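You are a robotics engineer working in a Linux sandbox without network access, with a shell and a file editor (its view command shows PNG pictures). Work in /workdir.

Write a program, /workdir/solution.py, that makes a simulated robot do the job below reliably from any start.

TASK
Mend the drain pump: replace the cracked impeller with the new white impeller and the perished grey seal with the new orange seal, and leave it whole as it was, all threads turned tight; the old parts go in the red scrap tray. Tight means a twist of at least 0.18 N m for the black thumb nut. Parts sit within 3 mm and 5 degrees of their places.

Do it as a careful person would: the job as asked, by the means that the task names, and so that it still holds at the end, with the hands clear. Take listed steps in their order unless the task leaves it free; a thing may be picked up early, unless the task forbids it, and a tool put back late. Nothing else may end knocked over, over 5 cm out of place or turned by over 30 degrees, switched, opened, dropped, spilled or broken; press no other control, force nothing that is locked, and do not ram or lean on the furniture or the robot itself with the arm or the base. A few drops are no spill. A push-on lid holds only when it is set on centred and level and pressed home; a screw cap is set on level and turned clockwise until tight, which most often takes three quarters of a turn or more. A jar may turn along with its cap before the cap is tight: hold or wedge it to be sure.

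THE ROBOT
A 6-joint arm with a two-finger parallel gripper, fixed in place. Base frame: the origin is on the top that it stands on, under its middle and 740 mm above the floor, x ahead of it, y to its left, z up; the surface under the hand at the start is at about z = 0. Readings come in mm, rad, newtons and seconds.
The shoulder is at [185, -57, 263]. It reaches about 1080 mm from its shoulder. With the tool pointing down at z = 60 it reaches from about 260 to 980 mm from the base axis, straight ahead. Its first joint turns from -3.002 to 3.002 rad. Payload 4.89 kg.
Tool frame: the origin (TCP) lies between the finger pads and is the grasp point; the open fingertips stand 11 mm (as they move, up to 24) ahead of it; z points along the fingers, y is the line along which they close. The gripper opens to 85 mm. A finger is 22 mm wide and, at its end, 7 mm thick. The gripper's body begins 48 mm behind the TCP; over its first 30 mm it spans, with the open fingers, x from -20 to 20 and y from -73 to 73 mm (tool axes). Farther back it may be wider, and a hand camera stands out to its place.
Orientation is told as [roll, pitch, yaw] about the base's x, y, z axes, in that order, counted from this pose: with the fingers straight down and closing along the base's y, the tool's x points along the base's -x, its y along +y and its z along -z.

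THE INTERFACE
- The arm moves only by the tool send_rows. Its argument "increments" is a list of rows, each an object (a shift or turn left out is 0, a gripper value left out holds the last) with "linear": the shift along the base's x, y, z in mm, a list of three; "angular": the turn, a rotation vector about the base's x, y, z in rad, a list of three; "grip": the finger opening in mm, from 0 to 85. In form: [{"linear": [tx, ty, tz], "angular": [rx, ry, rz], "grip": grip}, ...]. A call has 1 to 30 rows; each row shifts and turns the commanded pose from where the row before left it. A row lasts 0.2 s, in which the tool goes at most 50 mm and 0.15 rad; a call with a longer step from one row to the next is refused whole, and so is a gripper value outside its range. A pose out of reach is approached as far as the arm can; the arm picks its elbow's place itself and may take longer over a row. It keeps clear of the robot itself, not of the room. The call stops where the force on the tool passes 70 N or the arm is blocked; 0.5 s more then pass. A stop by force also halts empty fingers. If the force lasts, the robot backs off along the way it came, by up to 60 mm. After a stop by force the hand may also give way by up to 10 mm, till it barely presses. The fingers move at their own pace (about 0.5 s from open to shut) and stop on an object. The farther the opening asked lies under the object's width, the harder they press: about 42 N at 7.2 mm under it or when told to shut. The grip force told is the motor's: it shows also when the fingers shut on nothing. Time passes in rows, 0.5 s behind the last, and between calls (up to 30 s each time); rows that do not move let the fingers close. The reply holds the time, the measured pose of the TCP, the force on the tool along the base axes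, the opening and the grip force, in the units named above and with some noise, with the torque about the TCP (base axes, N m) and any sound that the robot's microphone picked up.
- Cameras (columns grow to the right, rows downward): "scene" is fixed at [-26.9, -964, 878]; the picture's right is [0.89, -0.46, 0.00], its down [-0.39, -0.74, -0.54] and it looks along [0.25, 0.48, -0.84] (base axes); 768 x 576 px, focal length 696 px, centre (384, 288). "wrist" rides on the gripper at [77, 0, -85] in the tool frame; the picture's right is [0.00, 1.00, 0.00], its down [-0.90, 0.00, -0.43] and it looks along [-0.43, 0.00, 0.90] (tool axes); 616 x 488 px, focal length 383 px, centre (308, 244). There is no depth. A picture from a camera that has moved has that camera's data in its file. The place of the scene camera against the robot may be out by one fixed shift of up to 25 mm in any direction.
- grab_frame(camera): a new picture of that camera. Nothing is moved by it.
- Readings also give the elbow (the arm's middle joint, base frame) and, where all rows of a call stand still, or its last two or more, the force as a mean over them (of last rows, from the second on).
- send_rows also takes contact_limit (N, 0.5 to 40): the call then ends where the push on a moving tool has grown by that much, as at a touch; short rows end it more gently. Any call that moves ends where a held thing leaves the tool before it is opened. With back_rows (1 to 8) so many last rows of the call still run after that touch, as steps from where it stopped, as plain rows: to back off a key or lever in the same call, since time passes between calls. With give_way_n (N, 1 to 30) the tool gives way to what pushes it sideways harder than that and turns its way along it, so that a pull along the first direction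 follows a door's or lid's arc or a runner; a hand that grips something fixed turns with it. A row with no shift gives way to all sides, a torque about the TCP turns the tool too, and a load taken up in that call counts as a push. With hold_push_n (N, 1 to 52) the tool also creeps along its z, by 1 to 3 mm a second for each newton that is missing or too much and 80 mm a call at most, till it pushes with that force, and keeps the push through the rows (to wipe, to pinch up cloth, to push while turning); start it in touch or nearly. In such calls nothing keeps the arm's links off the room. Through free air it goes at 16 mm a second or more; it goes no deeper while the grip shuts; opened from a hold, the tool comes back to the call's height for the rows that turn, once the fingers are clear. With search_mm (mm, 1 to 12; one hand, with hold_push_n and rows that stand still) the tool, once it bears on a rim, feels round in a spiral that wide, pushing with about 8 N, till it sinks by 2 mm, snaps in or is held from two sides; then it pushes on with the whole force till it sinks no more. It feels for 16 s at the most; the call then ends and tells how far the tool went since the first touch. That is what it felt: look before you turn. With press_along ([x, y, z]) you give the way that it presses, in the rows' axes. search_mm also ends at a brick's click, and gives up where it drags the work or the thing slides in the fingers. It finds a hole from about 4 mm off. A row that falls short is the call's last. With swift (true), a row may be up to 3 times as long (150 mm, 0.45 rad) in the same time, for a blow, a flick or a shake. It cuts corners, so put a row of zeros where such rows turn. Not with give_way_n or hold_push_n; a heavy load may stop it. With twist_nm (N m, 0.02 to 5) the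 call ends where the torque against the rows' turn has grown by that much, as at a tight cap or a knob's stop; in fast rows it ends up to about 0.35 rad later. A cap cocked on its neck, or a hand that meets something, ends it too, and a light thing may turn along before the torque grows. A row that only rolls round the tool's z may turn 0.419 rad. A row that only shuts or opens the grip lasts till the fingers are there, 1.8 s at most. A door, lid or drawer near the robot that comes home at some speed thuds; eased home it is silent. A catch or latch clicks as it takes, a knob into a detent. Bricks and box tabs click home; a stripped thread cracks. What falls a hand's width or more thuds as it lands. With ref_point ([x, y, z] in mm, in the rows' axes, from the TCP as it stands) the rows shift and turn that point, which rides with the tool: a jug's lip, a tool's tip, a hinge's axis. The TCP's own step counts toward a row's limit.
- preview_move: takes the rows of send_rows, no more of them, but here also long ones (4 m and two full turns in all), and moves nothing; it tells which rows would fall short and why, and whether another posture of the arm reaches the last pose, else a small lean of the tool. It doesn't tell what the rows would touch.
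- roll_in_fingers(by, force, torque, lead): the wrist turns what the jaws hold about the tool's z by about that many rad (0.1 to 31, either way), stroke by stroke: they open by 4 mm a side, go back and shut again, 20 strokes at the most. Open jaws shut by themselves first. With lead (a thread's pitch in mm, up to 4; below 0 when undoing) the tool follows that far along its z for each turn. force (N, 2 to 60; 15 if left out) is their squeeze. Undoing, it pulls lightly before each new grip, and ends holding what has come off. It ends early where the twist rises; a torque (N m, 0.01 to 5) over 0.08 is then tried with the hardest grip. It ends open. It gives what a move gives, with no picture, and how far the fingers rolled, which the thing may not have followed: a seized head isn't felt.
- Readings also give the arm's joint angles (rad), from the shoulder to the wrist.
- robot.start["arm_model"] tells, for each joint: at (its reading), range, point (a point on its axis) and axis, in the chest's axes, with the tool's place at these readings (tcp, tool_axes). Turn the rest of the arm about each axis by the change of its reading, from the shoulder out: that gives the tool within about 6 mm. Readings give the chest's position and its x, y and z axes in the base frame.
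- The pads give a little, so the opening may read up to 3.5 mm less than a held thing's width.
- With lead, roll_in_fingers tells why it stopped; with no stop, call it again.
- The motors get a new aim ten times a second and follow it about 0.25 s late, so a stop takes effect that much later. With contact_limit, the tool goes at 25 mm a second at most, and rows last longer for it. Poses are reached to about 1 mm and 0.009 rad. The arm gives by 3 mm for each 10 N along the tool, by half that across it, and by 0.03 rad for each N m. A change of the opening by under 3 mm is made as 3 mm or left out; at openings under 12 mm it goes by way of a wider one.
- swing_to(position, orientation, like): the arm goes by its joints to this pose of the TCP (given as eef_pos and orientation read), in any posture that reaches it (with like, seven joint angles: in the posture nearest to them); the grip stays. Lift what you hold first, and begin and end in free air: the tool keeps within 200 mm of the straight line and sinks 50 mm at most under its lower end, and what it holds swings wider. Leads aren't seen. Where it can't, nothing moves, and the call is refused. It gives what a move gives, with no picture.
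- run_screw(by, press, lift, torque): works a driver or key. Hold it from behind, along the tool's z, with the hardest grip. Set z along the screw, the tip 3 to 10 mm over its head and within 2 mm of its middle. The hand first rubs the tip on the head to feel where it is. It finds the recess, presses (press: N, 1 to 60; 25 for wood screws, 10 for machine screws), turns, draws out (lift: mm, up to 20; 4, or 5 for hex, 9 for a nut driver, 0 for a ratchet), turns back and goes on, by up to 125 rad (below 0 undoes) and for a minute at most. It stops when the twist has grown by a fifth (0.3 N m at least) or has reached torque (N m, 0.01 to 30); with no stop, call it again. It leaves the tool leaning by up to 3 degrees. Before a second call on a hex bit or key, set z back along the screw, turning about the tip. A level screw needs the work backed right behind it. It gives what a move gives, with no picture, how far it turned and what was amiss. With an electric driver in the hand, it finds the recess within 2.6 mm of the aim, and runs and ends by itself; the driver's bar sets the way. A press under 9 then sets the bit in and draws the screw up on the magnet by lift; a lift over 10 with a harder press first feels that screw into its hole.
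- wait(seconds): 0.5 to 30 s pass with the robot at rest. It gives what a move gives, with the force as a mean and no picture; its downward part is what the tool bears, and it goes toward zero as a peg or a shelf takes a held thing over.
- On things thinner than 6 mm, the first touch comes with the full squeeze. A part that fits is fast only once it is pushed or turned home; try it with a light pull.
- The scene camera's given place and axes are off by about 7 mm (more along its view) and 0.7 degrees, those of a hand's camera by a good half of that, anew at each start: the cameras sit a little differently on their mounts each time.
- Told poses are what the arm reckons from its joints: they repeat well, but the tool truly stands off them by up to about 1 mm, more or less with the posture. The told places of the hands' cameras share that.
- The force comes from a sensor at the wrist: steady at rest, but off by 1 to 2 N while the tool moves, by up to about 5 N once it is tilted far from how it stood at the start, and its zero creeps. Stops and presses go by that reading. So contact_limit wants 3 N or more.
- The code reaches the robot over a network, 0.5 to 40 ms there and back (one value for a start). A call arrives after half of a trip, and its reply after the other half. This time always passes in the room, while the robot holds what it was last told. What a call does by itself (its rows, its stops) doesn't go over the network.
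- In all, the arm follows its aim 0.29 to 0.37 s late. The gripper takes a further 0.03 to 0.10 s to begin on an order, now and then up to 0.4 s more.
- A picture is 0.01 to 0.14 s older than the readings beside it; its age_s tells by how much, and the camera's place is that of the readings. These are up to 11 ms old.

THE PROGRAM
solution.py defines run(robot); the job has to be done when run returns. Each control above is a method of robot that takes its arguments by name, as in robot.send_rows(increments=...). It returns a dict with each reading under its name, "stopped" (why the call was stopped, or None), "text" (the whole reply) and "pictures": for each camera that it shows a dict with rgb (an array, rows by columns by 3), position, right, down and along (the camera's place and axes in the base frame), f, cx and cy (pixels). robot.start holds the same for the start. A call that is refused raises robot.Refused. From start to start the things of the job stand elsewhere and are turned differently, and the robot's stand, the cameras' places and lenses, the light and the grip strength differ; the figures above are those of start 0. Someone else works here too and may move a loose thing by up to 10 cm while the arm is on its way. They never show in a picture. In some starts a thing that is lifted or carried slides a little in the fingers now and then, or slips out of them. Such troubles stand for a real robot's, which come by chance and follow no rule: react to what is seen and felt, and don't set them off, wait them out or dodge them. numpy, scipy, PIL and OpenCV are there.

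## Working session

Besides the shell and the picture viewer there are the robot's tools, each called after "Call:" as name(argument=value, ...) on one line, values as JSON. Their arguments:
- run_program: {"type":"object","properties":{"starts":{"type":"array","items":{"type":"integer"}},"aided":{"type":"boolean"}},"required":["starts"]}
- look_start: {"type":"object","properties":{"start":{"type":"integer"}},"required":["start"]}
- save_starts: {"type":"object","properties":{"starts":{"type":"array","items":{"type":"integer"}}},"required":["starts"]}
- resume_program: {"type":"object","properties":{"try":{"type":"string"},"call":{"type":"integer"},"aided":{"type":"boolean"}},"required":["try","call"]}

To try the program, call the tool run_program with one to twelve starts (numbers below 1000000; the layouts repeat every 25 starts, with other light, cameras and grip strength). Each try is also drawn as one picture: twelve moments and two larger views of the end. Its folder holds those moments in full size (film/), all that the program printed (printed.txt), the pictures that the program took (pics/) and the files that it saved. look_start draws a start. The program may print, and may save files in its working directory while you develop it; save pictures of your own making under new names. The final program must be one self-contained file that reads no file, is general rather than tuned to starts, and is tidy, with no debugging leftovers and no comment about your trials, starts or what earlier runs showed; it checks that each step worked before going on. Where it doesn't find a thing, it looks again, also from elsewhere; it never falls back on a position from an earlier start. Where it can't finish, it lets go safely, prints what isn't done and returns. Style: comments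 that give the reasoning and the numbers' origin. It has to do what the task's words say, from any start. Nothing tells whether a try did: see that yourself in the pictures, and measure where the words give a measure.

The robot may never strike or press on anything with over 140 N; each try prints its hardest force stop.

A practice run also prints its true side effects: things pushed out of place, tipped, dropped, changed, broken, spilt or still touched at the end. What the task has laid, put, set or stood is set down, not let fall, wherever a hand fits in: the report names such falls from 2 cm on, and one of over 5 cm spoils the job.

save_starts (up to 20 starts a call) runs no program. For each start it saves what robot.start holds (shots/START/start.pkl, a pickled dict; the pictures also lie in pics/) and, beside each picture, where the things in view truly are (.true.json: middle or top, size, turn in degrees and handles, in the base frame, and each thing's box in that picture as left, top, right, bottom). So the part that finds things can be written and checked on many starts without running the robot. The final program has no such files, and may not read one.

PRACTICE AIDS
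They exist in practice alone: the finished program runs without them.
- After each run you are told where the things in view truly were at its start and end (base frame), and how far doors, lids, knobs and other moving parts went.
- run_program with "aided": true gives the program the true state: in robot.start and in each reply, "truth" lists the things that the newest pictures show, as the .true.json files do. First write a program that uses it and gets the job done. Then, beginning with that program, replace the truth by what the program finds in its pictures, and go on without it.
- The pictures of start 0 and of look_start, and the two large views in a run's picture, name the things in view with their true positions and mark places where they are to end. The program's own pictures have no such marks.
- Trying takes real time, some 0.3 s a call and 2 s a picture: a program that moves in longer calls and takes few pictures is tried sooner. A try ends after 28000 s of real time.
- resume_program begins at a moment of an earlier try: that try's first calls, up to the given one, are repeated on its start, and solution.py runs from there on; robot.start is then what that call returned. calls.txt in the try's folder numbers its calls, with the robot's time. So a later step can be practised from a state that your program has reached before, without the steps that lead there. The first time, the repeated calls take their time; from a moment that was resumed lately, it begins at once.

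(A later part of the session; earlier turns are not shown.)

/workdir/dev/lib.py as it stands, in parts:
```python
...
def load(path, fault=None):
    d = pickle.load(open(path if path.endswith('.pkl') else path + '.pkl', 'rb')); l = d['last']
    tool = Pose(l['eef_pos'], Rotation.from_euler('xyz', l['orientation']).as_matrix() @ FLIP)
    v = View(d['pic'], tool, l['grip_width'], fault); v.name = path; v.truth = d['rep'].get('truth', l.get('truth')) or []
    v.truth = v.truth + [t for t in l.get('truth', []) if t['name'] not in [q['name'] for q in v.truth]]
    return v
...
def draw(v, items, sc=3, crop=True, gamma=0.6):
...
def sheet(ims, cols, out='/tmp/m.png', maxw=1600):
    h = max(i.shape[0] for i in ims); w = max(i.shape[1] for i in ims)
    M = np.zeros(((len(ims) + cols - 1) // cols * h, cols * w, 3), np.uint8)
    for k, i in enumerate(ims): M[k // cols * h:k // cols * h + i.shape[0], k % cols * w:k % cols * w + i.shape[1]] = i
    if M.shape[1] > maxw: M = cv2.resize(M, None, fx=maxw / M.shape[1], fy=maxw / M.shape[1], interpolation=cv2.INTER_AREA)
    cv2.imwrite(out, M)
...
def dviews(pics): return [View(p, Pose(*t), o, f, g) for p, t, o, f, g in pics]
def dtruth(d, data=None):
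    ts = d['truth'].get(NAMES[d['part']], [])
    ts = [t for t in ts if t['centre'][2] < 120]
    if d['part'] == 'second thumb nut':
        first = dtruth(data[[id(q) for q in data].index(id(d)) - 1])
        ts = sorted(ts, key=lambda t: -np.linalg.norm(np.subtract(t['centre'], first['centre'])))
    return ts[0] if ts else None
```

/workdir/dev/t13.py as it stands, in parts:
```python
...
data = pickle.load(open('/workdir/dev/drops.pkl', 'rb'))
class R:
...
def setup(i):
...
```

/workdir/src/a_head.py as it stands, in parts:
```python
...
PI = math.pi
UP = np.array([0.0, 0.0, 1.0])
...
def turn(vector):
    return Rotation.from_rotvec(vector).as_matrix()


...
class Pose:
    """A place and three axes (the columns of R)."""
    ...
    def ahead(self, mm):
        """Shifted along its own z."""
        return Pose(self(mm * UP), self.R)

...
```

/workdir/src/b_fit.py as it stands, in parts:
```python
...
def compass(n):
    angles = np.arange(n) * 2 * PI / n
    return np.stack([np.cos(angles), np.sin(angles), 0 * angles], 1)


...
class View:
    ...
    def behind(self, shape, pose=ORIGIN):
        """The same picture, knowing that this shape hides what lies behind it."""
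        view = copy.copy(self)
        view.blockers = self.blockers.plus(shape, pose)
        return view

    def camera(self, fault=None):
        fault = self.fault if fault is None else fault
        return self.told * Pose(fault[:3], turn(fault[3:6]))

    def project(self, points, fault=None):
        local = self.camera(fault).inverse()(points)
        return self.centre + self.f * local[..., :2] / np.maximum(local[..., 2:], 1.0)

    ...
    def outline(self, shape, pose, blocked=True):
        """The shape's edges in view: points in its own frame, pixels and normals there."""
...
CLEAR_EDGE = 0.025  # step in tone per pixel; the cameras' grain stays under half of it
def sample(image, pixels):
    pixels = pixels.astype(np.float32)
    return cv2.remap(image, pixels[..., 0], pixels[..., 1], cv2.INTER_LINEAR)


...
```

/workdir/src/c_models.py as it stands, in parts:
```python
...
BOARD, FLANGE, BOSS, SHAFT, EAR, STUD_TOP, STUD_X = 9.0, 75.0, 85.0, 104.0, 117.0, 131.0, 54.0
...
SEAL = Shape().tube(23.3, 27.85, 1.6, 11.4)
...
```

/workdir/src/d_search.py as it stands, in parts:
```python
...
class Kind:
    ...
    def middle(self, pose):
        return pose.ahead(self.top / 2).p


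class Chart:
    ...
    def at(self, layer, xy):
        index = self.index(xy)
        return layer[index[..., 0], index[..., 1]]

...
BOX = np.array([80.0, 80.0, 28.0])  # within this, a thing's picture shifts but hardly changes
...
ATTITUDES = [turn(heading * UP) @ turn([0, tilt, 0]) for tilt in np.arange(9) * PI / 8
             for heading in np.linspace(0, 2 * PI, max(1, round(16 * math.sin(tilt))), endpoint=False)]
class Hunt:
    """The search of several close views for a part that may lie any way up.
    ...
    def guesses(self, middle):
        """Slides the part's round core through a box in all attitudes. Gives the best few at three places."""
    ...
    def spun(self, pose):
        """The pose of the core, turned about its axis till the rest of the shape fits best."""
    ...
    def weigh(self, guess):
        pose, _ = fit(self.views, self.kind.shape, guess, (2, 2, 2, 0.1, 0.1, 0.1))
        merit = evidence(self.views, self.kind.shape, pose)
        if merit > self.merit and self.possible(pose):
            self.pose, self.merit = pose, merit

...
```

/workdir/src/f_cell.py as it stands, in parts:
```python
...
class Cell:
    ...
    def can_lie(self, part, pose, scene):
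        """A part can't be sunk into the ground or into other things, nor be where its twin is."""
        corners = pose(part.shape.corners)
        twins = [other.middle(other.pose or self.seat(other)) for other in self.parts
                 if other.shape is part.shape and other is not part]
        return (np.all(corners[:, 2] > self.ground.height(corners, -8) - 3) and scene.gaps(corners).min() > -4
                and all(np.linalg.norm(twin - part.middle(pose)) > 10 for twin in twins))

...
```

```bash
    def steps(self):
        yield 'find the pump and the new parts', self.calibrate, ()
        for part in self.nuts + [self.chamber]:
            yield f'take off the {part.name}', self.put_aside, (part,)
        for part in self.scrap:
            yield f'lay the {part.name} in the tray', self.discard, (part,)
        for part in [self.new_seal, self.new_impeller, self.chamber] + self.nuts:
            yield f'fit the {part.name}', self.put_on, (part,)
        yield 'tighten the nuts', self.tighten, ()
        yield 'check the pump', self.inspect, ()

    def withdraw(self):
        """Frees the hand from whatever it touches, and lifts it clear."""
        if not self.load:
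            self.arm.grip(min(85, self.arm.opening + 6))
        self.arm.rise(self.clear())

    def recover(self, trouble):
        self.withdraw()
        if isinstance(trouble, Lost):
            (self.locate if trouble.thing in self.parts else self.search)(trouble.thing)
        elif self.ground:
            self.survey()

    def persist(self, step, args):
        """Does a step. After a mishap it looks how things stand, and goes on from there."""
        self.tried, trouble = [], None
        for _ in range(8):
            try:
                if trouble:
                    self.recover(trouble)
                return step(*args)
            except Dropped:
                trouble = Lost(self.load, 'the fingers lost the')
                self.record(self.load, 'loose', self.arm.tool * self.held)
            except Mishap as mishap:
                trouble = mishap
            print(f'Mishap: {trouble}.')
        raise Unfinished(trouble)

    def leave(self):
        """Sets down what the hand still holds, on a free place or else right where it is, and clears off."""
        with contextlib.suppress(Mishap, Unfinished):
            if self.load:
                self.park()
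        with contextlib.suppress(Mishap):
            if self.load:
                self.arm.feel(0, 5, 5)
                self.let_go('loose')
        self.load, self.arm.carrying = None, False
        with contextlib.suppress(Mishap):
            self.withdraw()
            self.arm.rise(300)


def run(robot):
    job = Job(robot)
    steps = list(job.steps())
    try:
        while steps:
            job.persist(*steps[0][1:])
            del steps[0]
        print('The pump is mended.')
    except Unfinished as trouble:
        print(f'Stopped: {trouble}. Not done: ' + '; '.join(step[0] for step in steps) + '.')
    job.leave()
EOF
python3 - <<'EOF'
def sub(path, old, new, count=1):
    s = open(path).read(); assert s.count(old) >= 1, (path, old); open(path, 'w').write(s.replace(old, new, count))
sub('src/a_head.py', 'import copy\n', 'import contextlib\nimport copy\nimport itertools\n')
sub('src/c_models.py', 'IMPELLER_SEAT, TRAY_FLOOR = 88.0, 4.0', 'IMPELLER_SEAT, TRAY_FLOOR, LEAFLET = 88.0, 4.0, 270.0')
sub('src/f_cell.py', '''    def __init__(self, thing):
        super().__init__(f"the {thing.name} isn't where it was")
''', '''    def __init__(self, thing, sign="the picture doesn't show the"):
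        super().__init__(f'{sign} {thing.name}')
''')
sub('src/f_cell.py', '''"""A thing isn't where it was thought to be."""''', '''"""A sign that a thing isn't where it was thought to be."""''')
t = 'dev/trace.py'
sub(t, 'isinstance(x, Part)', 'isinstance(x, Thing)')
sub(t, 'x.yaw, x.lean)', 'x.yaw, min(x.lean, x.tilt) if x.lean < 1.1 or x.tilt < 1.1 else x.tilt) + ("v" if x.lean < 1.1 else "")')
s = open(t).read()
a = s.index('for _n, _v in list(vars(Job)'); b = s.index('_init = Cell.__init__')
s = s[:a] + '''for _c in (Job, Handling):
    for _n, _v in list(vars(_c).items()):
        if callable(_v) and _n not in ('over_pump', 'over_shaft', 'grasp_at', 'at_nut', '__init__', 'steps', 'persist', 'take_off', 'room_for', 'grasp_options', 'laying_options', 'fits_on'): _wrap(_c, _n)
for _n in ('find_pump', 'calibrate', 'spot', 'search', 'follow', 'line_up', 'check_load', 'record', 'survey', 'locate', 'found', 'on_seat'): _wrap(Cell, _n)
for _n in ('lower', 'feel', 'press', 'ease'): _wrap(Arm, _n)
_fit = fit
_wrap(globals(), 'fit', False); _wrap(globals(), 'sightings', False)
_through = Hunt.through
def _hunt(self, middles):
    global fit
    keep, fit = fit, _fit; t = time.process_time()
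    try: r = _through(self, middles)
    finally: fit = keep
    _log('= hunt', _f(self.pose), _f(self.merit), 'cpu %.0f' % (time.process_time() - t)); return r
Hunt.through = _hunt
''' + s[b:]
open(t, 'w').write(s)
EOF
dev/build.sh
cat > dev/t13.py <<'EOF'
exec(open('/workdir/dev/lib.py').read())
import time
cv2.setNumThreads(1)
data = pickle.load(open('/workdir/dev/drops.pkl', 'rb'))
class R:
    start = pickle.load(open('/workdir/shots/0/start.pkl', 'rb')); Refused = Exception
def setup(i):
    d = data[i]; same = [q for q in data if q['run'] == d['run']]
    job = Job(R); part = [p for p in job.parts if p.name == d['part']][0]
    pt = [q['truth']['pump motor'][0] for q in same if 'pump motor' in q['truth']][0]
    high = dviews(same[0]['high'])
    job.pump.pose = fit(high, job.pump.shape, upright(pt['centre'], 0, math.radians(pt['yaw'])))[0]
    job.ground = Ground(high, job.pump.pose.p, job.arm.hub)
    for t in (job.tray, job.new_seal, job.new_impeller): assert job.spot(t, high)
    for q in same:
        p = [p for p in job.parts if p.name == q['part']][0]; t = dtruth(q, data)
        job.record(p, 'loose', upright(t['centre'], t['centre'][2] - p.top / 2, math.radians(t['yaw'])) if t else upright((0, 0), -700))
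        if q is d: break
    return job, part, d
if __name__ == '__main__':
  out = {}
  for i in eval(sys.argv[1]):
    job, part, d = setup(i); t = dtruth(d, data) or dict(centre=[0, 0, -700], tilt=0)
    scene = job.scene(part); views = [v.behind(scene) for v in dviews(d['pics'])]
    t0 = time.time()
    hunt = Hunt(views, part, lambda pose: job.can_lie(part, pose, scene))
    pose = hunt.through(job.boxes(part, np.array(d['xy']), scene)); t1 = time.time() - t0
    if hunt.pose is None: print(i, d['part'], t['centre'], 'nothing'); continue
    c = hunt.pose([0, -13.5 if d['part'] == 'chamber' else 0, part.top / 2]); tl = math.degrees(hunt.pose.tilt)
    dt = min(abs(tl - t['tilt']), abs(180 - tl - t['tilt']) if 'seal' in d['part'] else 999); e = c - t['centre']
    msg = ''
    if pose:
        out[i] = (pose.p, pose.R)
        job.found(part, pose, ORIGIN); t0 = time.time(); opts = sorted(job.grasp_options(part), key=lambda o: o[0])
        msg = '%d opts %.1fs ' % (len(opts), time.time() - t0) + ('cost %.0f lean %.2f w %.0f' % (opts[0][0], opts[0][1].lean, opts[0][2].width) if opts else 'NO GRASP')
    print(i, d['part'], t['centre'], t['tilt'], '%.0fs' % t1, 'merit %.2f' % hunt.merit, np.round(e, 1), 'dt %.0f' % dt, 'OK' if pose and np.linalg.norm(e) < 3 and dt < 6 else 'XXXX' if pose else 'none', msg, flush=True)
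  pickle.dump(out, open('/tmp/found%d.pkl' % i, 'wb'))
EOF
export OMP_NUM_THREADS=1 OPENBLAS_NUM_THREADS=1; (timeout 570 python3 dev/t13.py 'range(0,31)' > /tmp/o1 2>&1 &  timeout 570 python3 dev/t13.py 'range(31,62)' > /tmp/o2 2>&1; wait); cat /tmp/o1 /tmp/o2
```

```text
1797 solution.py
0 first thumb nut [650.0, -254.0, 14.0] 90 111s merit 0.23 [ 2.7 44.5  3.9] dt 7 none 
1 second thumb nut [561.0, -148.0, 12.0] 50 39s merit 0.81 [-0.1  0.3 -0.1] dt 1 OK 14 opts 0.3s cost 30 lean 0.73 w 26
2 chamber [324.0, -406.0, 42.0] 9 9s merit 1.30 [-0.1  0.6  0.1] dt 0 OK 246 opts 0.5s cost -12 lean 0.07 w 31
3 cracked impeller [661.0, -410.0, 21.0] 0 5s merit 1.33 [0.5 0.2 0.4] dt 0 OK 44 opts 0.2s cost -15 lean 0.00 w 15
4 perished seal [539.0, -466.0, 35.0] 141 8s merit 1.30 [ 0.8 -0.1  0.1] dt 0 OK 93 opts 0.2s cost -2 lean 0.07 w 7
5 new seal [572.0, -486.0, 28.0] 159 11s merit 1.15 [-0.1  0.1 -0.3] dt 1 OK 78 opts 0.3s cost 2 lean 0.23 w 7
6 new impeller [582.0, -552.0, 26.0] 121 16s merit 0.92 [ 0.5  0.8 -0.2] dt 1 OK 27 opts 0.2s cost 94 lean 0.92 w 38
7 first thumb nut [394.0, -508.0, 18.0] 0 5s merit 0.90 [-0.   0.3  0.5] dt 5 OK 21 opts 0.8s cost -2 lean 0.00 w 26
8 second thumb nut [238.0, -352.0, 18.0] 0 5s merit 0.90 [-0.1 -0.1  0.7] dt 3 OK 90 opts 0.4s cost -15 lean 0.00 w 26
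9 chamber [106.0, -403.0, 35.0] 0 9s merit 1.20 [-0.2 -0.   0.4] dt 0 OK 232 opts 0.4s cost -15 lean 0.00 w 31
10 cracked impeller [254.0, -640.0, 25.0] 0 5s merit 1.07 [0.7 0.6 1. ] dt 0 OK 6 opts 0.4s cost 33 lean 0.60 w 15
11 perished seal [393.0, -624.0, 15.0] 0 7s merit 1.27 [-0.2  0.6  0.3] dt 0 OK 96 opts 0.4s cost -15 lean 0.00 w 7
12 new seal [293.0, -635.0, 33.0] 147 22s merit 1.30 [-0.1  0.5 -0.6] dt 1 OK 98 opts 0.2s cost 7 lean 0.41 w 7
13 new impeller [364.0, -224.0, 21.0] 0 4s merit 1.28 [-0.  -0.1  1.6] dt 0 OK 48 opts 0.2s cost -15 lean 0.00 w 15
14 first thumb nut [219.0, -410.0, 18.0] 180 20s merit 0.92 [0.3 0.5 1.5] dt 1 OK 61 opts 0.5s cost 158 lean 0.89 w 26
15 second thumb nut [161.0, -365.0, 23.0] 90 49s merit 0.62 [ 0.3 -0.   0.3] dt 3 OK 25 opts 0.1s cost 38 lean 0.57 w 26
16 chamber [132.0, -465.0, 35.0] 0 7s merit 1.34 [-0.3  0.4 -0.2] dt 0 OK 228 opts 0.5s cost -15 lean 0.00 w 31
17 cracked impeller [196.0, -332.0, 21.0] 0 5s merit 1.29 [ 0.2  0.8 -0.2] dt 0 OK 42 opts 0.2s cost -15 lean 0.00 w 15
18 perished seal [295.0, -305.0, 24.0] 158 36s merit 1.40 [-0.3  0.2 -0.7] dt 1 OK 92 opts 0.2s cost -1 lean 0.18 w 7
19 new seal [306.0, -553.0, 15.0] 0 20s merit 1.35 [ 0.5 -0.2  0.1] dt 0 OK 71 opts 0.3s cost -15 lean 0.00 w 7
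20 new impeller [318.0, -243.0, 21.0] 0 4s merit 1.25 [ 0.3 -0.1  0.7] dt 0 OK 43 opts 0.2s cost -12 lean 0.00 w 15
21 first thumb nut [322.0, -364.0, 18.0] 0 5s merit 0.91 [ 0.5  0.4 -0.1] dt 1 OK 126 opts 0.2s cost -15 lean 0.00 w 26
22 second thumb nut [361.0, -423.0, 18.0] 0 5s merit 0.90 [ 1.1  0.6 -0.2] dt 1 OK 60 opts 0.6s cost -15 lean 0.00 w 26
23 chamber [2.0, -371.0, 35.0] 0 9s merit 1.15 [ 0.6  0.2 -0.3] dt 0 OK 233 opts 0.4s cost -15 lean 0.00 w 31
24 cracked impeller [402.0, -681.0, 21.0] 0 4s merit 1.43 [ 1.2  0.9 -0.3] dt 0 OK 45 opts 0.2s cost -15 lean 0.00 w 15
25 perished seal [288.0, -280.0, 15.0] 0 6s merit 1.36 [ 0.1  0.6 -0.4] dt 2 OK 142 opts 0.1s cost -15 lean 0.00 w 7
26 new seal [166.0, -614.0, 15.0] 0 6s merit 1.38 [0.5 0.2 0.7] dt 1 OK 135 opts 0.1s cost -15 lean 0.00 w 7
27 new impeller [243.0, -382.0, 21.0] 0 4s merit 1.35 [0.6 0.2 0.5] dt 0 OK 49 opts 0.2s cost -15 lean 0.00 w 15
28 first thumb nut [152.0, -308.0, 23.0] 90 95s merit 0.22 [ 194.3 -163.3   71.9] dt 46 none 
31 cracked impeller [289.0, -643.0, 25.0] 0 5s merit 1.33 [-0.3 -0.7  0.6] dt 0 OK 46 opts 0.2s cost -10 lean 0.00 w 15
32 perished seal [0, 0, -700] nothing
33 new seal [162.0, -411.0, 15.0] 0 8s merit 1.25 [ 0.3 -0.8  0.6] dt 1 OK 83 opts 0.2s cost -15 lean 0.00 w 7
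34 first thumb nut [252.0, -392.0, 18.0] 0 4s merit 0.68 [-0.6  0.2  0. ] dt 8 XXXX 19 opts 0.7s cost 42 lean 0.19 w 26
35 second thumb nut [434.0, -354.0, 18.0] 0 5s merit 0.91 [0.6 0.2 0.2] dt 1 OK 40 opts 0.7s cost -7 lean 0.15 w 26
36 chamber [51.0, -384.0, 35.0] 0 8s merit 1.41 [ 0.2 -0.1 -0.3] dt 0 OK 233 opts 0.4s cost -15 lean 0.00 w 31
37 cracked impeller [464.0, -496.0, 13.0] 127 103s merit 0.35 [ 45.7 104.1  33.1] dt 22 none 
38 perished seal [227.0, -299.0, 15.0] 0 6s merit 1.33 [0.8 0.6 0.2] dt 0 OK 109 opts 0.2s cost -15 lean 0.00 w 7
39 new seal [367.0, -572.0, 15.0] 0 6s merit 1.39 [ 0.8  0.4 -0.3] dt 0 OK 107 opts 0.2s cost -15 lean 0.00 w 7
40 new impeller [359.0, -257.0, 21.0] 0 3s merit 1.39 [0.8 0.4 0.6] dt 0 OK 46 opts 0.2s cost -15 lean 0.00 w 15
41 first thumb nut [223.0, -305.0, 23.0] 90 101s merit 0.24 [0.1 4.2 1.8] dt 77 none 
42 second thumb nut [379.0, -299.0, 18.0] 0 5s merit 0.90 [ 0.5 -0.2 -0. ] dt 1 OK 105 opts 0.3s cost -15 lean 0.00 w 26
43 chamber [77.0, -415.0, 40.0] 56 7s merit 1.01 [ 0.4 -0.  -0.5] dt 0 OK 184 opts 0.4s cost 20 lean 0.88 w 31
44 cracked impeller [454.0, -592.0, 21.0] 0 5s merit 1.32 [0.2 0.3 0. ] dt 0 OK 42 opts 0.3s cost -15 lean 0.00 w 15
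45 perished seal [387.0, -530.0, 15.0] 180 29s merit 1.18 [0.5 0.1 0.8] dt 0 OK 68 opts 0.3s cost -11 lean 0.00 w 7
46 new seal [320.0, -254.0, 15.0] 0 6s merit 1.41 [ 0.3 -0.2  0.3] dt 1 OK 134 opts 0.1s cost -15 lean 0.00 w 7
47 new impeller [435.0, -524.0, 21.0] 0 5s merit 1.15 [0.6 0.2 0.5] dt 0 OK 30 opts 0.3s cost -10 lean 0.00 w 15
48 first thumb nut [196.0, -355.0, 18.0] 180 29s merit 0.81 [-0.7  0.5  0. ] dt 1 OK 25 opts 0.4s cost 163 lean 0.88 w 26
49 second thumb nut [430.0, -474.0, 9.0] 180 48s merit 1.03 [ 0.5 -0.1  0.4] dt 0 OK 0 opts 0.4s NO GRASP
```

```bash
cd /workdir; cat > /tmp/a.py <<'EOF'
__name__ = 'x'
exec(open('/workdir/dev/t13.py').read())
ims = []
for i in (0, 28, 41, 15, 37, 34):
    job, part, d = setup(i); t = dtruth(d, data); c = np.array(t['centre'])
    scene = job.scene(part); views = [v.behind(scene) for v in dviews(d['pics'])]
    hunt = Hunt(views, part, lambda pose: True)
    for h in np.arange(24) * PI / 12:
        hunt.weigh(hunt.spun(Pose(c, turn(h * UP) @ turn([0, math.radians(t['tilt']), 0])).ahead(-part.top / 2)))
    best = hunt.pose
    print(i, hunt.merit, part.middle(best) - c, math.degrees(best.tilt), job.can_lie(part, best, scene), job.ground.chart.at(job.ground.board, c), job.ground.chart.at(job.ground.free, c))
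    print([(round(np.linalg.norm(part.middle(g) - c)), round(math.degrees(math.acos(min(1, g.R[:, 2] @ best.R[:, 2]))))) for g in hunt.guesses(c + [15, 15, 0])])
    ims += [draw(v, [(part.shape, best)], 4) for v in views]
sheet(ims, 8)
EOF
python3 /tmp/a.py
```

```text
0 0.5547445255474452 [ 0.37  0.59 -0.73] 86.92123704981734 True -11.2 14.3876
[(52, 95), (54, 85), (51, 91), (54, 118), (51, 62), (32, 85), (25, 95), (25, 91), (34, 73), (32, 107), (45, 85), (42, 95), (45, 118), (35, 91), (58, 62)]
28 0.6204379562043796 [ 0.07 -0.4  -0.36] 92.77454632090793 True 44.0 283.68994
[(12, 93), (7, 137), (4, 87), (5, 87), (4, 93), (23, 104), (28, 76), (29, 115), (27, 93), (30, 127), (36, 104), (33, 76), (32, 115), (29, 127), (32, 53)]
41 0.7262773722627737 [ 0.23  0.66 -1.14] 87.18345329698784 True 65.575195 284.0
[(6, 87), (2, 72), (5, 82), (3, 93), (4, 66), (20, 160), (23, 24), (20, 172), (24, 22), (23, 8), (23, 172), (21, 8), (25, 165), (22, 160), (22, 15)]
15 0.6277372262773723 [ 0.35 -0.01  0.26] 92.5997020781778 True 20.0 294.81552
[(1, 3), (4, 74), (9, 93), (12, 93), (5, 106), (47, 25), (43, 100), (46, 154), (43, 91), (46, 133), (26, 100), (28, 110), (25, 91), (25, 88), (31, 92)]
37 0.655940594059406 [ 0.62  0.58 -0.32] 127.34907584134353 True -12.0 20.0
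[(45, 124), (46, 65), (59, 143), (42, 46), (46, 105), (54, 46), (59, 143), (54, 65), (48, 150), (49, 28), (49, 143), (47, 71), (48, 90), (41, 124), (43, 103)]
34 0.6678832116788321 [-0.6   0.24 -0.08] 7.712868015280548 True 120.0 223.15039
[(3, 29), (4, 30), (2, 8), (3, 23), (3, 25), (53, 84), (48, 61), (51, 117), (53, 96), (53, 119), (60, 96), (62, 86), (63, 94), (49, 84), (64, 25)]
```

View /tmp/m.png

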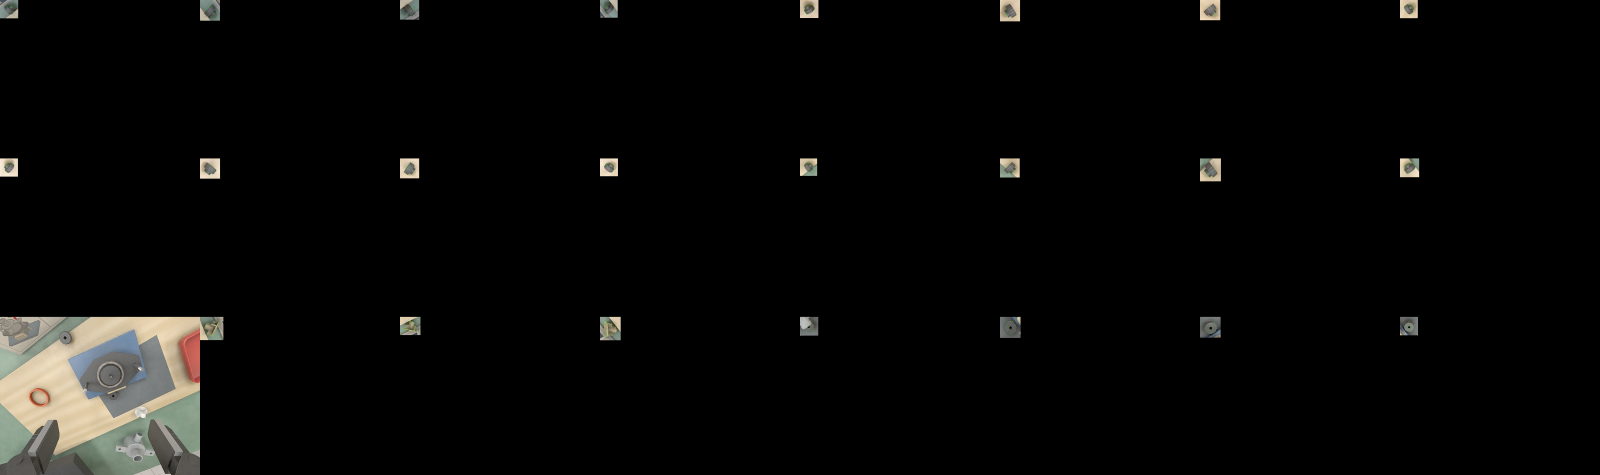

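```bash
cd /workdir; cat > /tmp/b.py <<'EOF'
__name__ = 'x'
exec(open('/workdir/dev/t13.py').read())
# ground-truth poses for all cases
out = {}
for i in range(62):
    t = dtruth(data[i], data)
    if not t or t['centre'][2] < 0: continue
    job, part, d = setup(i); c = np.array(t['centre'])
    scene = job.scene(part); views = [v.behind(scene) for v in dviews(d['pics'])]
    hunt = Hunt(views, part, lambda pose: True)
    for h in np.arange(16 if 5 < t['tilt'] < 175 or part is job.chamber else 1) * PI / 8:
        hunt.weigh(hunt.spun(Pose(c + (turn(math.radians(t['yaw']) * UP) @ [0, 13.5, 0] if part is job.chamber else 0), turn(h * UP) @ turn([0, math.radians(t['tilt']), 0])).ahead(-part.top / 2)))
    if hunt.merit > 0.45: out[i] = (hunt.pose.p, hunt.pose.R)
    print(i, round(hunt.merit, 2), end='; ')
pickle.dump(out, open('/workdir/dev/drop_poses.pkl', 'wb'))
EOF
python3 /tmp/b.py
```

```text
0 0.55; 1 0.8; 2 1.29; 3 1.33; 4 1.29; 5 1.15; 6 0.92; 7 0.83; 8 0.86; 9 1.2; 10 1.07; 11 1.24; 12 1.3; 13 1.28; 14 0.91; 15 0.57; 16 1.34; 17 1.28; 18 1.41; 19 1.33; 20 1.24; 21 0.89; 22 0.9; 23 1.15; 24 1.43; 25 1.36; 26 1.38; 27 1.2; 28 0.62; 30 0.0; 31 1.14; 33 1.23; 34 0.67; 35 0.89; 36 1.41; 37 0.65; 38 1.31; 39 1.38; 40 1.38; 41 0.75; 42 0.9; 43 0.0; 44 1.31; 45 1.15; 46 1.38; 47 1.02; 48 0.76; 49 1.01; 50 0.23; 51 1.3; 52 1.19; 53 1.38; 54 0.87; 55 0.86; 56 1.36; 57 1.26; 58 1.25; 59 1.31; 61 0.52; 
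```

```bash
cd /workdir; cat > dev/t14.py <<'EOF'
__name__ = 'x'
exec(open('/workdir/dev/t13.py').read())
poses_true = pickle.load(open('/workdir/dev/drop_poses.pkl', 'rb'))
def maps(view, coloured, size, spread, power, thin):
    gx, gy = (cv2.Sobel(view.tone, cv2.CV_32F, *d) / 8 for d in ((1, 0), (0, 1)))
    field = np.dstack([(gx * gx - gy * gy).sum(2), (2 * gx * gy).sum(2)])
    mag = np.linalg.norm(field, axis=2)
    den = cv2.dilate(mag, np.ones((3, 3), np.uint8)) if thin else mag
    field /= (den + CLEAR_EDGE ** 2)[..., None]
    k = round(spread * size) | 1; brush = cv2.getStructuringElement(cv2.MORPH_ELLIPSE, (k, k))
    return np.stack([cv2.GaussianBlur(cv2.dilate(np.maximum(0, field @ d[:2].astype(np.float32)) ** power * coloured, brush), (0, 0), 0.4 * size) for d in compass(12)])
def stage1(hunt, middle, spread, power, thin):
    kind, radius = hunt.kind, hunt.kind.core.corners[:, 0].max()
    step = 0.12 * radius
    shifts = np.stack(np.meshgrid(*(np.arange(-side / 2, side / 2 + step, step) for side in BOX)), -1).reshape(-1, 3)
    poses = [Pose(middle, axes).ahead(-kind.top / 2) for axes in ATTITUDES]
    scores = np.zeros((len(poses), len(shifts)), np.float32)
    for view, coloured in zip(hunt.views, hunt.coloured):
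        size = step * view.f / np.linalg.norm(view.camera().p - middle)
        spots = np.round((view.project(middle + shifts) - view.project(middle)) / size)
        _, first, index = np.unique(spots @ [1, 1e4], return_index=True, return_inverse=True)
        m = maps(view, coloured, size, spread, power, thin); H = m.shape[1]; m = m.reshape(-1, m.shape[2])
        for row, pose in zip(scores, poses):
            _, pixels, normals = view.outline(kind.core, pose, blocked=False)
            if len(pixels) >= 12:
                every = max(1, len(pixels) // 40); pixels, normals = pixels[::every], normals[::every]
                b = np.round(np.arctan2(normals[:, 1], normals[:, 0]) * 12 / PI) % 12
                row += sample(m, pixels + np.outer(b, [0, H]) + size * spots[first, None]).mean(1)[index]
    return poses, shifts, scores / 4, radius
rng = np.random.default_rng(0)
variants = eval(sys.argv[2])
for i in eval(sys.argv[1]):
    job, part, d = setup(i); best = Pose(*poses_true[i]); c = part.middle(best)
    scene = job.scene(part); views = [v.behind(scene) for v in dviews(d['pics'])]
    hunt = Hunt(views, part, None); middle = np.r_[d['xy'] + np.round((c[:2] - d['xy']) / 80) * 80, BOARD + part.top / 2 + 4]
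    line = '%2d %-8s' % (i, part.name[-8:])
    for var in variants:
        poses, shifts, scores, radius = stage1(hunt, middle, *var)
        dist = np.linalg.norm((middle + shifts - c)[:, :2], axis=1); near = dist < radius
        order = np.argsort(-scores[:, near].max(1)); rank = None
        for r, k in enumerate(order):
            dot = poses[k].R[:, 2] @ best.R[:, 2]
            if (abs(dot) if part.shape is SEAL else dot) > 0.92 and np.linalg.norm(middle + shifts[near][scores[k, near].argmax()] - c) < 0.3 * radius: rank = r; break
        line += ' | %.2f/%.2f r%-4s' % (scores[:, near].max(), scores[:, dist > 2 * radius].max(initial=0), rank)
    print(line, flush=True)
EOF
export OMP_NUM_THREADS=1 OPENBLAS_NUM_THREADS=1; V='[(1,2,0),(2,2,0),(1,2,1),(2,2,1),(2,1,1),(2,4,0)]'; (python3 dev/t14.py '(0,28,41,15,37,34,1,14,48,49)' $V > /tmp/o1 2>&1 &  python3 dev/t14.py '(6,54,61,20,27,23,16,4,18,52,45)' $V > /tmp/o2 2>&1; wait); cat /tmp/o1 /tmp/o2
```

```text
 0 humb nut | 0.44/0.41 r0    | 0.61/0.54 r0    | 0.28/0.27 r2    | 0.44/0.44 r2    | 0.59/0.55 r2    | 0.46/0.43 r0   
28 humb nut | 0.53/0.28 r0    | 0.70/0.35 r0    | 0.30/0.18 r0    | 0.51/0.28 r0    | 0.63/0.34 r0    | 0.59/0.29 r0   
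41 humb nut | 0.58/0.23 r0    | 0.74/0.31 r0    | 0.34/0.15 r0    | 0.56/0.23 r0    | 0.68/0.30 r0    | 0.64/0.26 r0   
15 humb nut | 0.63/0.35 r0    | 0.76/0.40 r0    | 0.37/0.24 r0    | 0.54/0.33 r0    | 0.67/0.40 r0    | 0.65/0.35 r0   
37 impeller | 0.39/0.33 r0    | 0.52/0.44 r0    | 0.23/0.21 r0    | 0.39/0.34 r0    | 0.48/0.42 r0    | 0.44/0.36 r0   
34 humb nut | 0.56/0.38 r0    | 0.73/0.50 r0    | 0.35/0.22 r0    | 0.56/0.36 r0    | 0.69/0.48 r0    | 0.63/0.40 r0   
 1 humb nut | 0.51/0.37 r0    | 0.68/0.46 r0    | 0.32/0.25 r0    | 0.51/0.37 r0    | 0.66/0.44 r0    | 0.55/0.40 r0   
14 humb nut | 0.57/0.31 r1    | 0.72/0.41 r2    | 0.39/0.20 r0    | 0.59/0.32 r1    | 0.74/0.44 r1    | 0.56/0.34 r2   
48 humb nut | 0.56/0.37 r0    | 0.70/0.43 r4    | 0.39/0.26 r0    | 0.57/0.37 r2    | 0.72/0.45 r2    | 0.57/0.36 r4   
49 humb nut | 0.61/0.40 r0    | 0.76/0.50 r3    | 0.40/0.28 r1    | 0.61/0.39 r2    | 0.75/0.48 r2    | 0.61/0.42 r3   
 6 impeller | 0.42/0.15 rNone | 0.67/0.21 r0    | 0.23/0.09 r0    | 0.46/0.16 rNone | 0.58/0.20 rNone | 0.57/0.17 r0   
54 impeller | 0.58/0.12 r0    | 0.82/0.18 r0    | 0.32/0.06 rNone | 0.61/0.12 r0    | 0.73/0.15 r0    | 0.74/0.14 r0   
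61 impeller | 0.37/0.12 r0    | 0.50/0.18 r0    | 0.21/0.07 r0    | 0.36/0.13 r0    | 0.44/0.18 r0    | 0.43/0.14 r0   
20 impeller | 0.60/0.14 r0    | 0.80/0.23 r0    | 0.38/0.08 r0    | 0.64/0.16 r0    | 0.77/0.21 r0    | 0.68/0.19 r0   
27 impeller | 0.60/0.19 r0    | 0.83/0.29 r0    | 0.36/0.11 r0    | 0.66/0.22 r0    | 0.78/0.27 r0    | 0.73/0.24 r0   
23 chamber  | 0.39/0.16 r0    | 0.56/0.23 r0    | 0.31/0.12 r0    | 0.49/0.19 r0    | 0.55/0.23 r0    | 0.50/0.20 r0   
16 chamber  | 0.49/0.25 r0    | 0.69/0.37 r0    | 0.38/0.19 r0    | 0.61/0.31 r0    | 0.69/0.40 r0    | 0.61/0.31 r0   
 4 hed seal | 0.71/0.38 r2    | 0.83/0.44 rNone | 0.57/0.30 r4    | 0.75/0.39 r7    | 0.85/0.45 r8    | 0.72/0.40 r2   
18 hed seal | 0.71/0.24 r1    | 0.85/0.37 r0    | 0.54/0.17 r0    | 0.75/0.28 r0    | 0.85/0.37 r1    | 0.76/0.28 r0   
52 hed seal | 0.70/0.43 r0    | 0.81/0.47 r0    | 0.56/0.35 r0    | 0.73/0.44 r0    | 0.84/0.48 r0    | 0.69/0.44 r0   
45 hed seal | 0.82/0.43 r0    | 0.91/0.51 r0    | 0.69/0.33 r0    | 0.85/0.46 r0    | 0.91/0.51 r0    | 0.84/0.45 r0   
```

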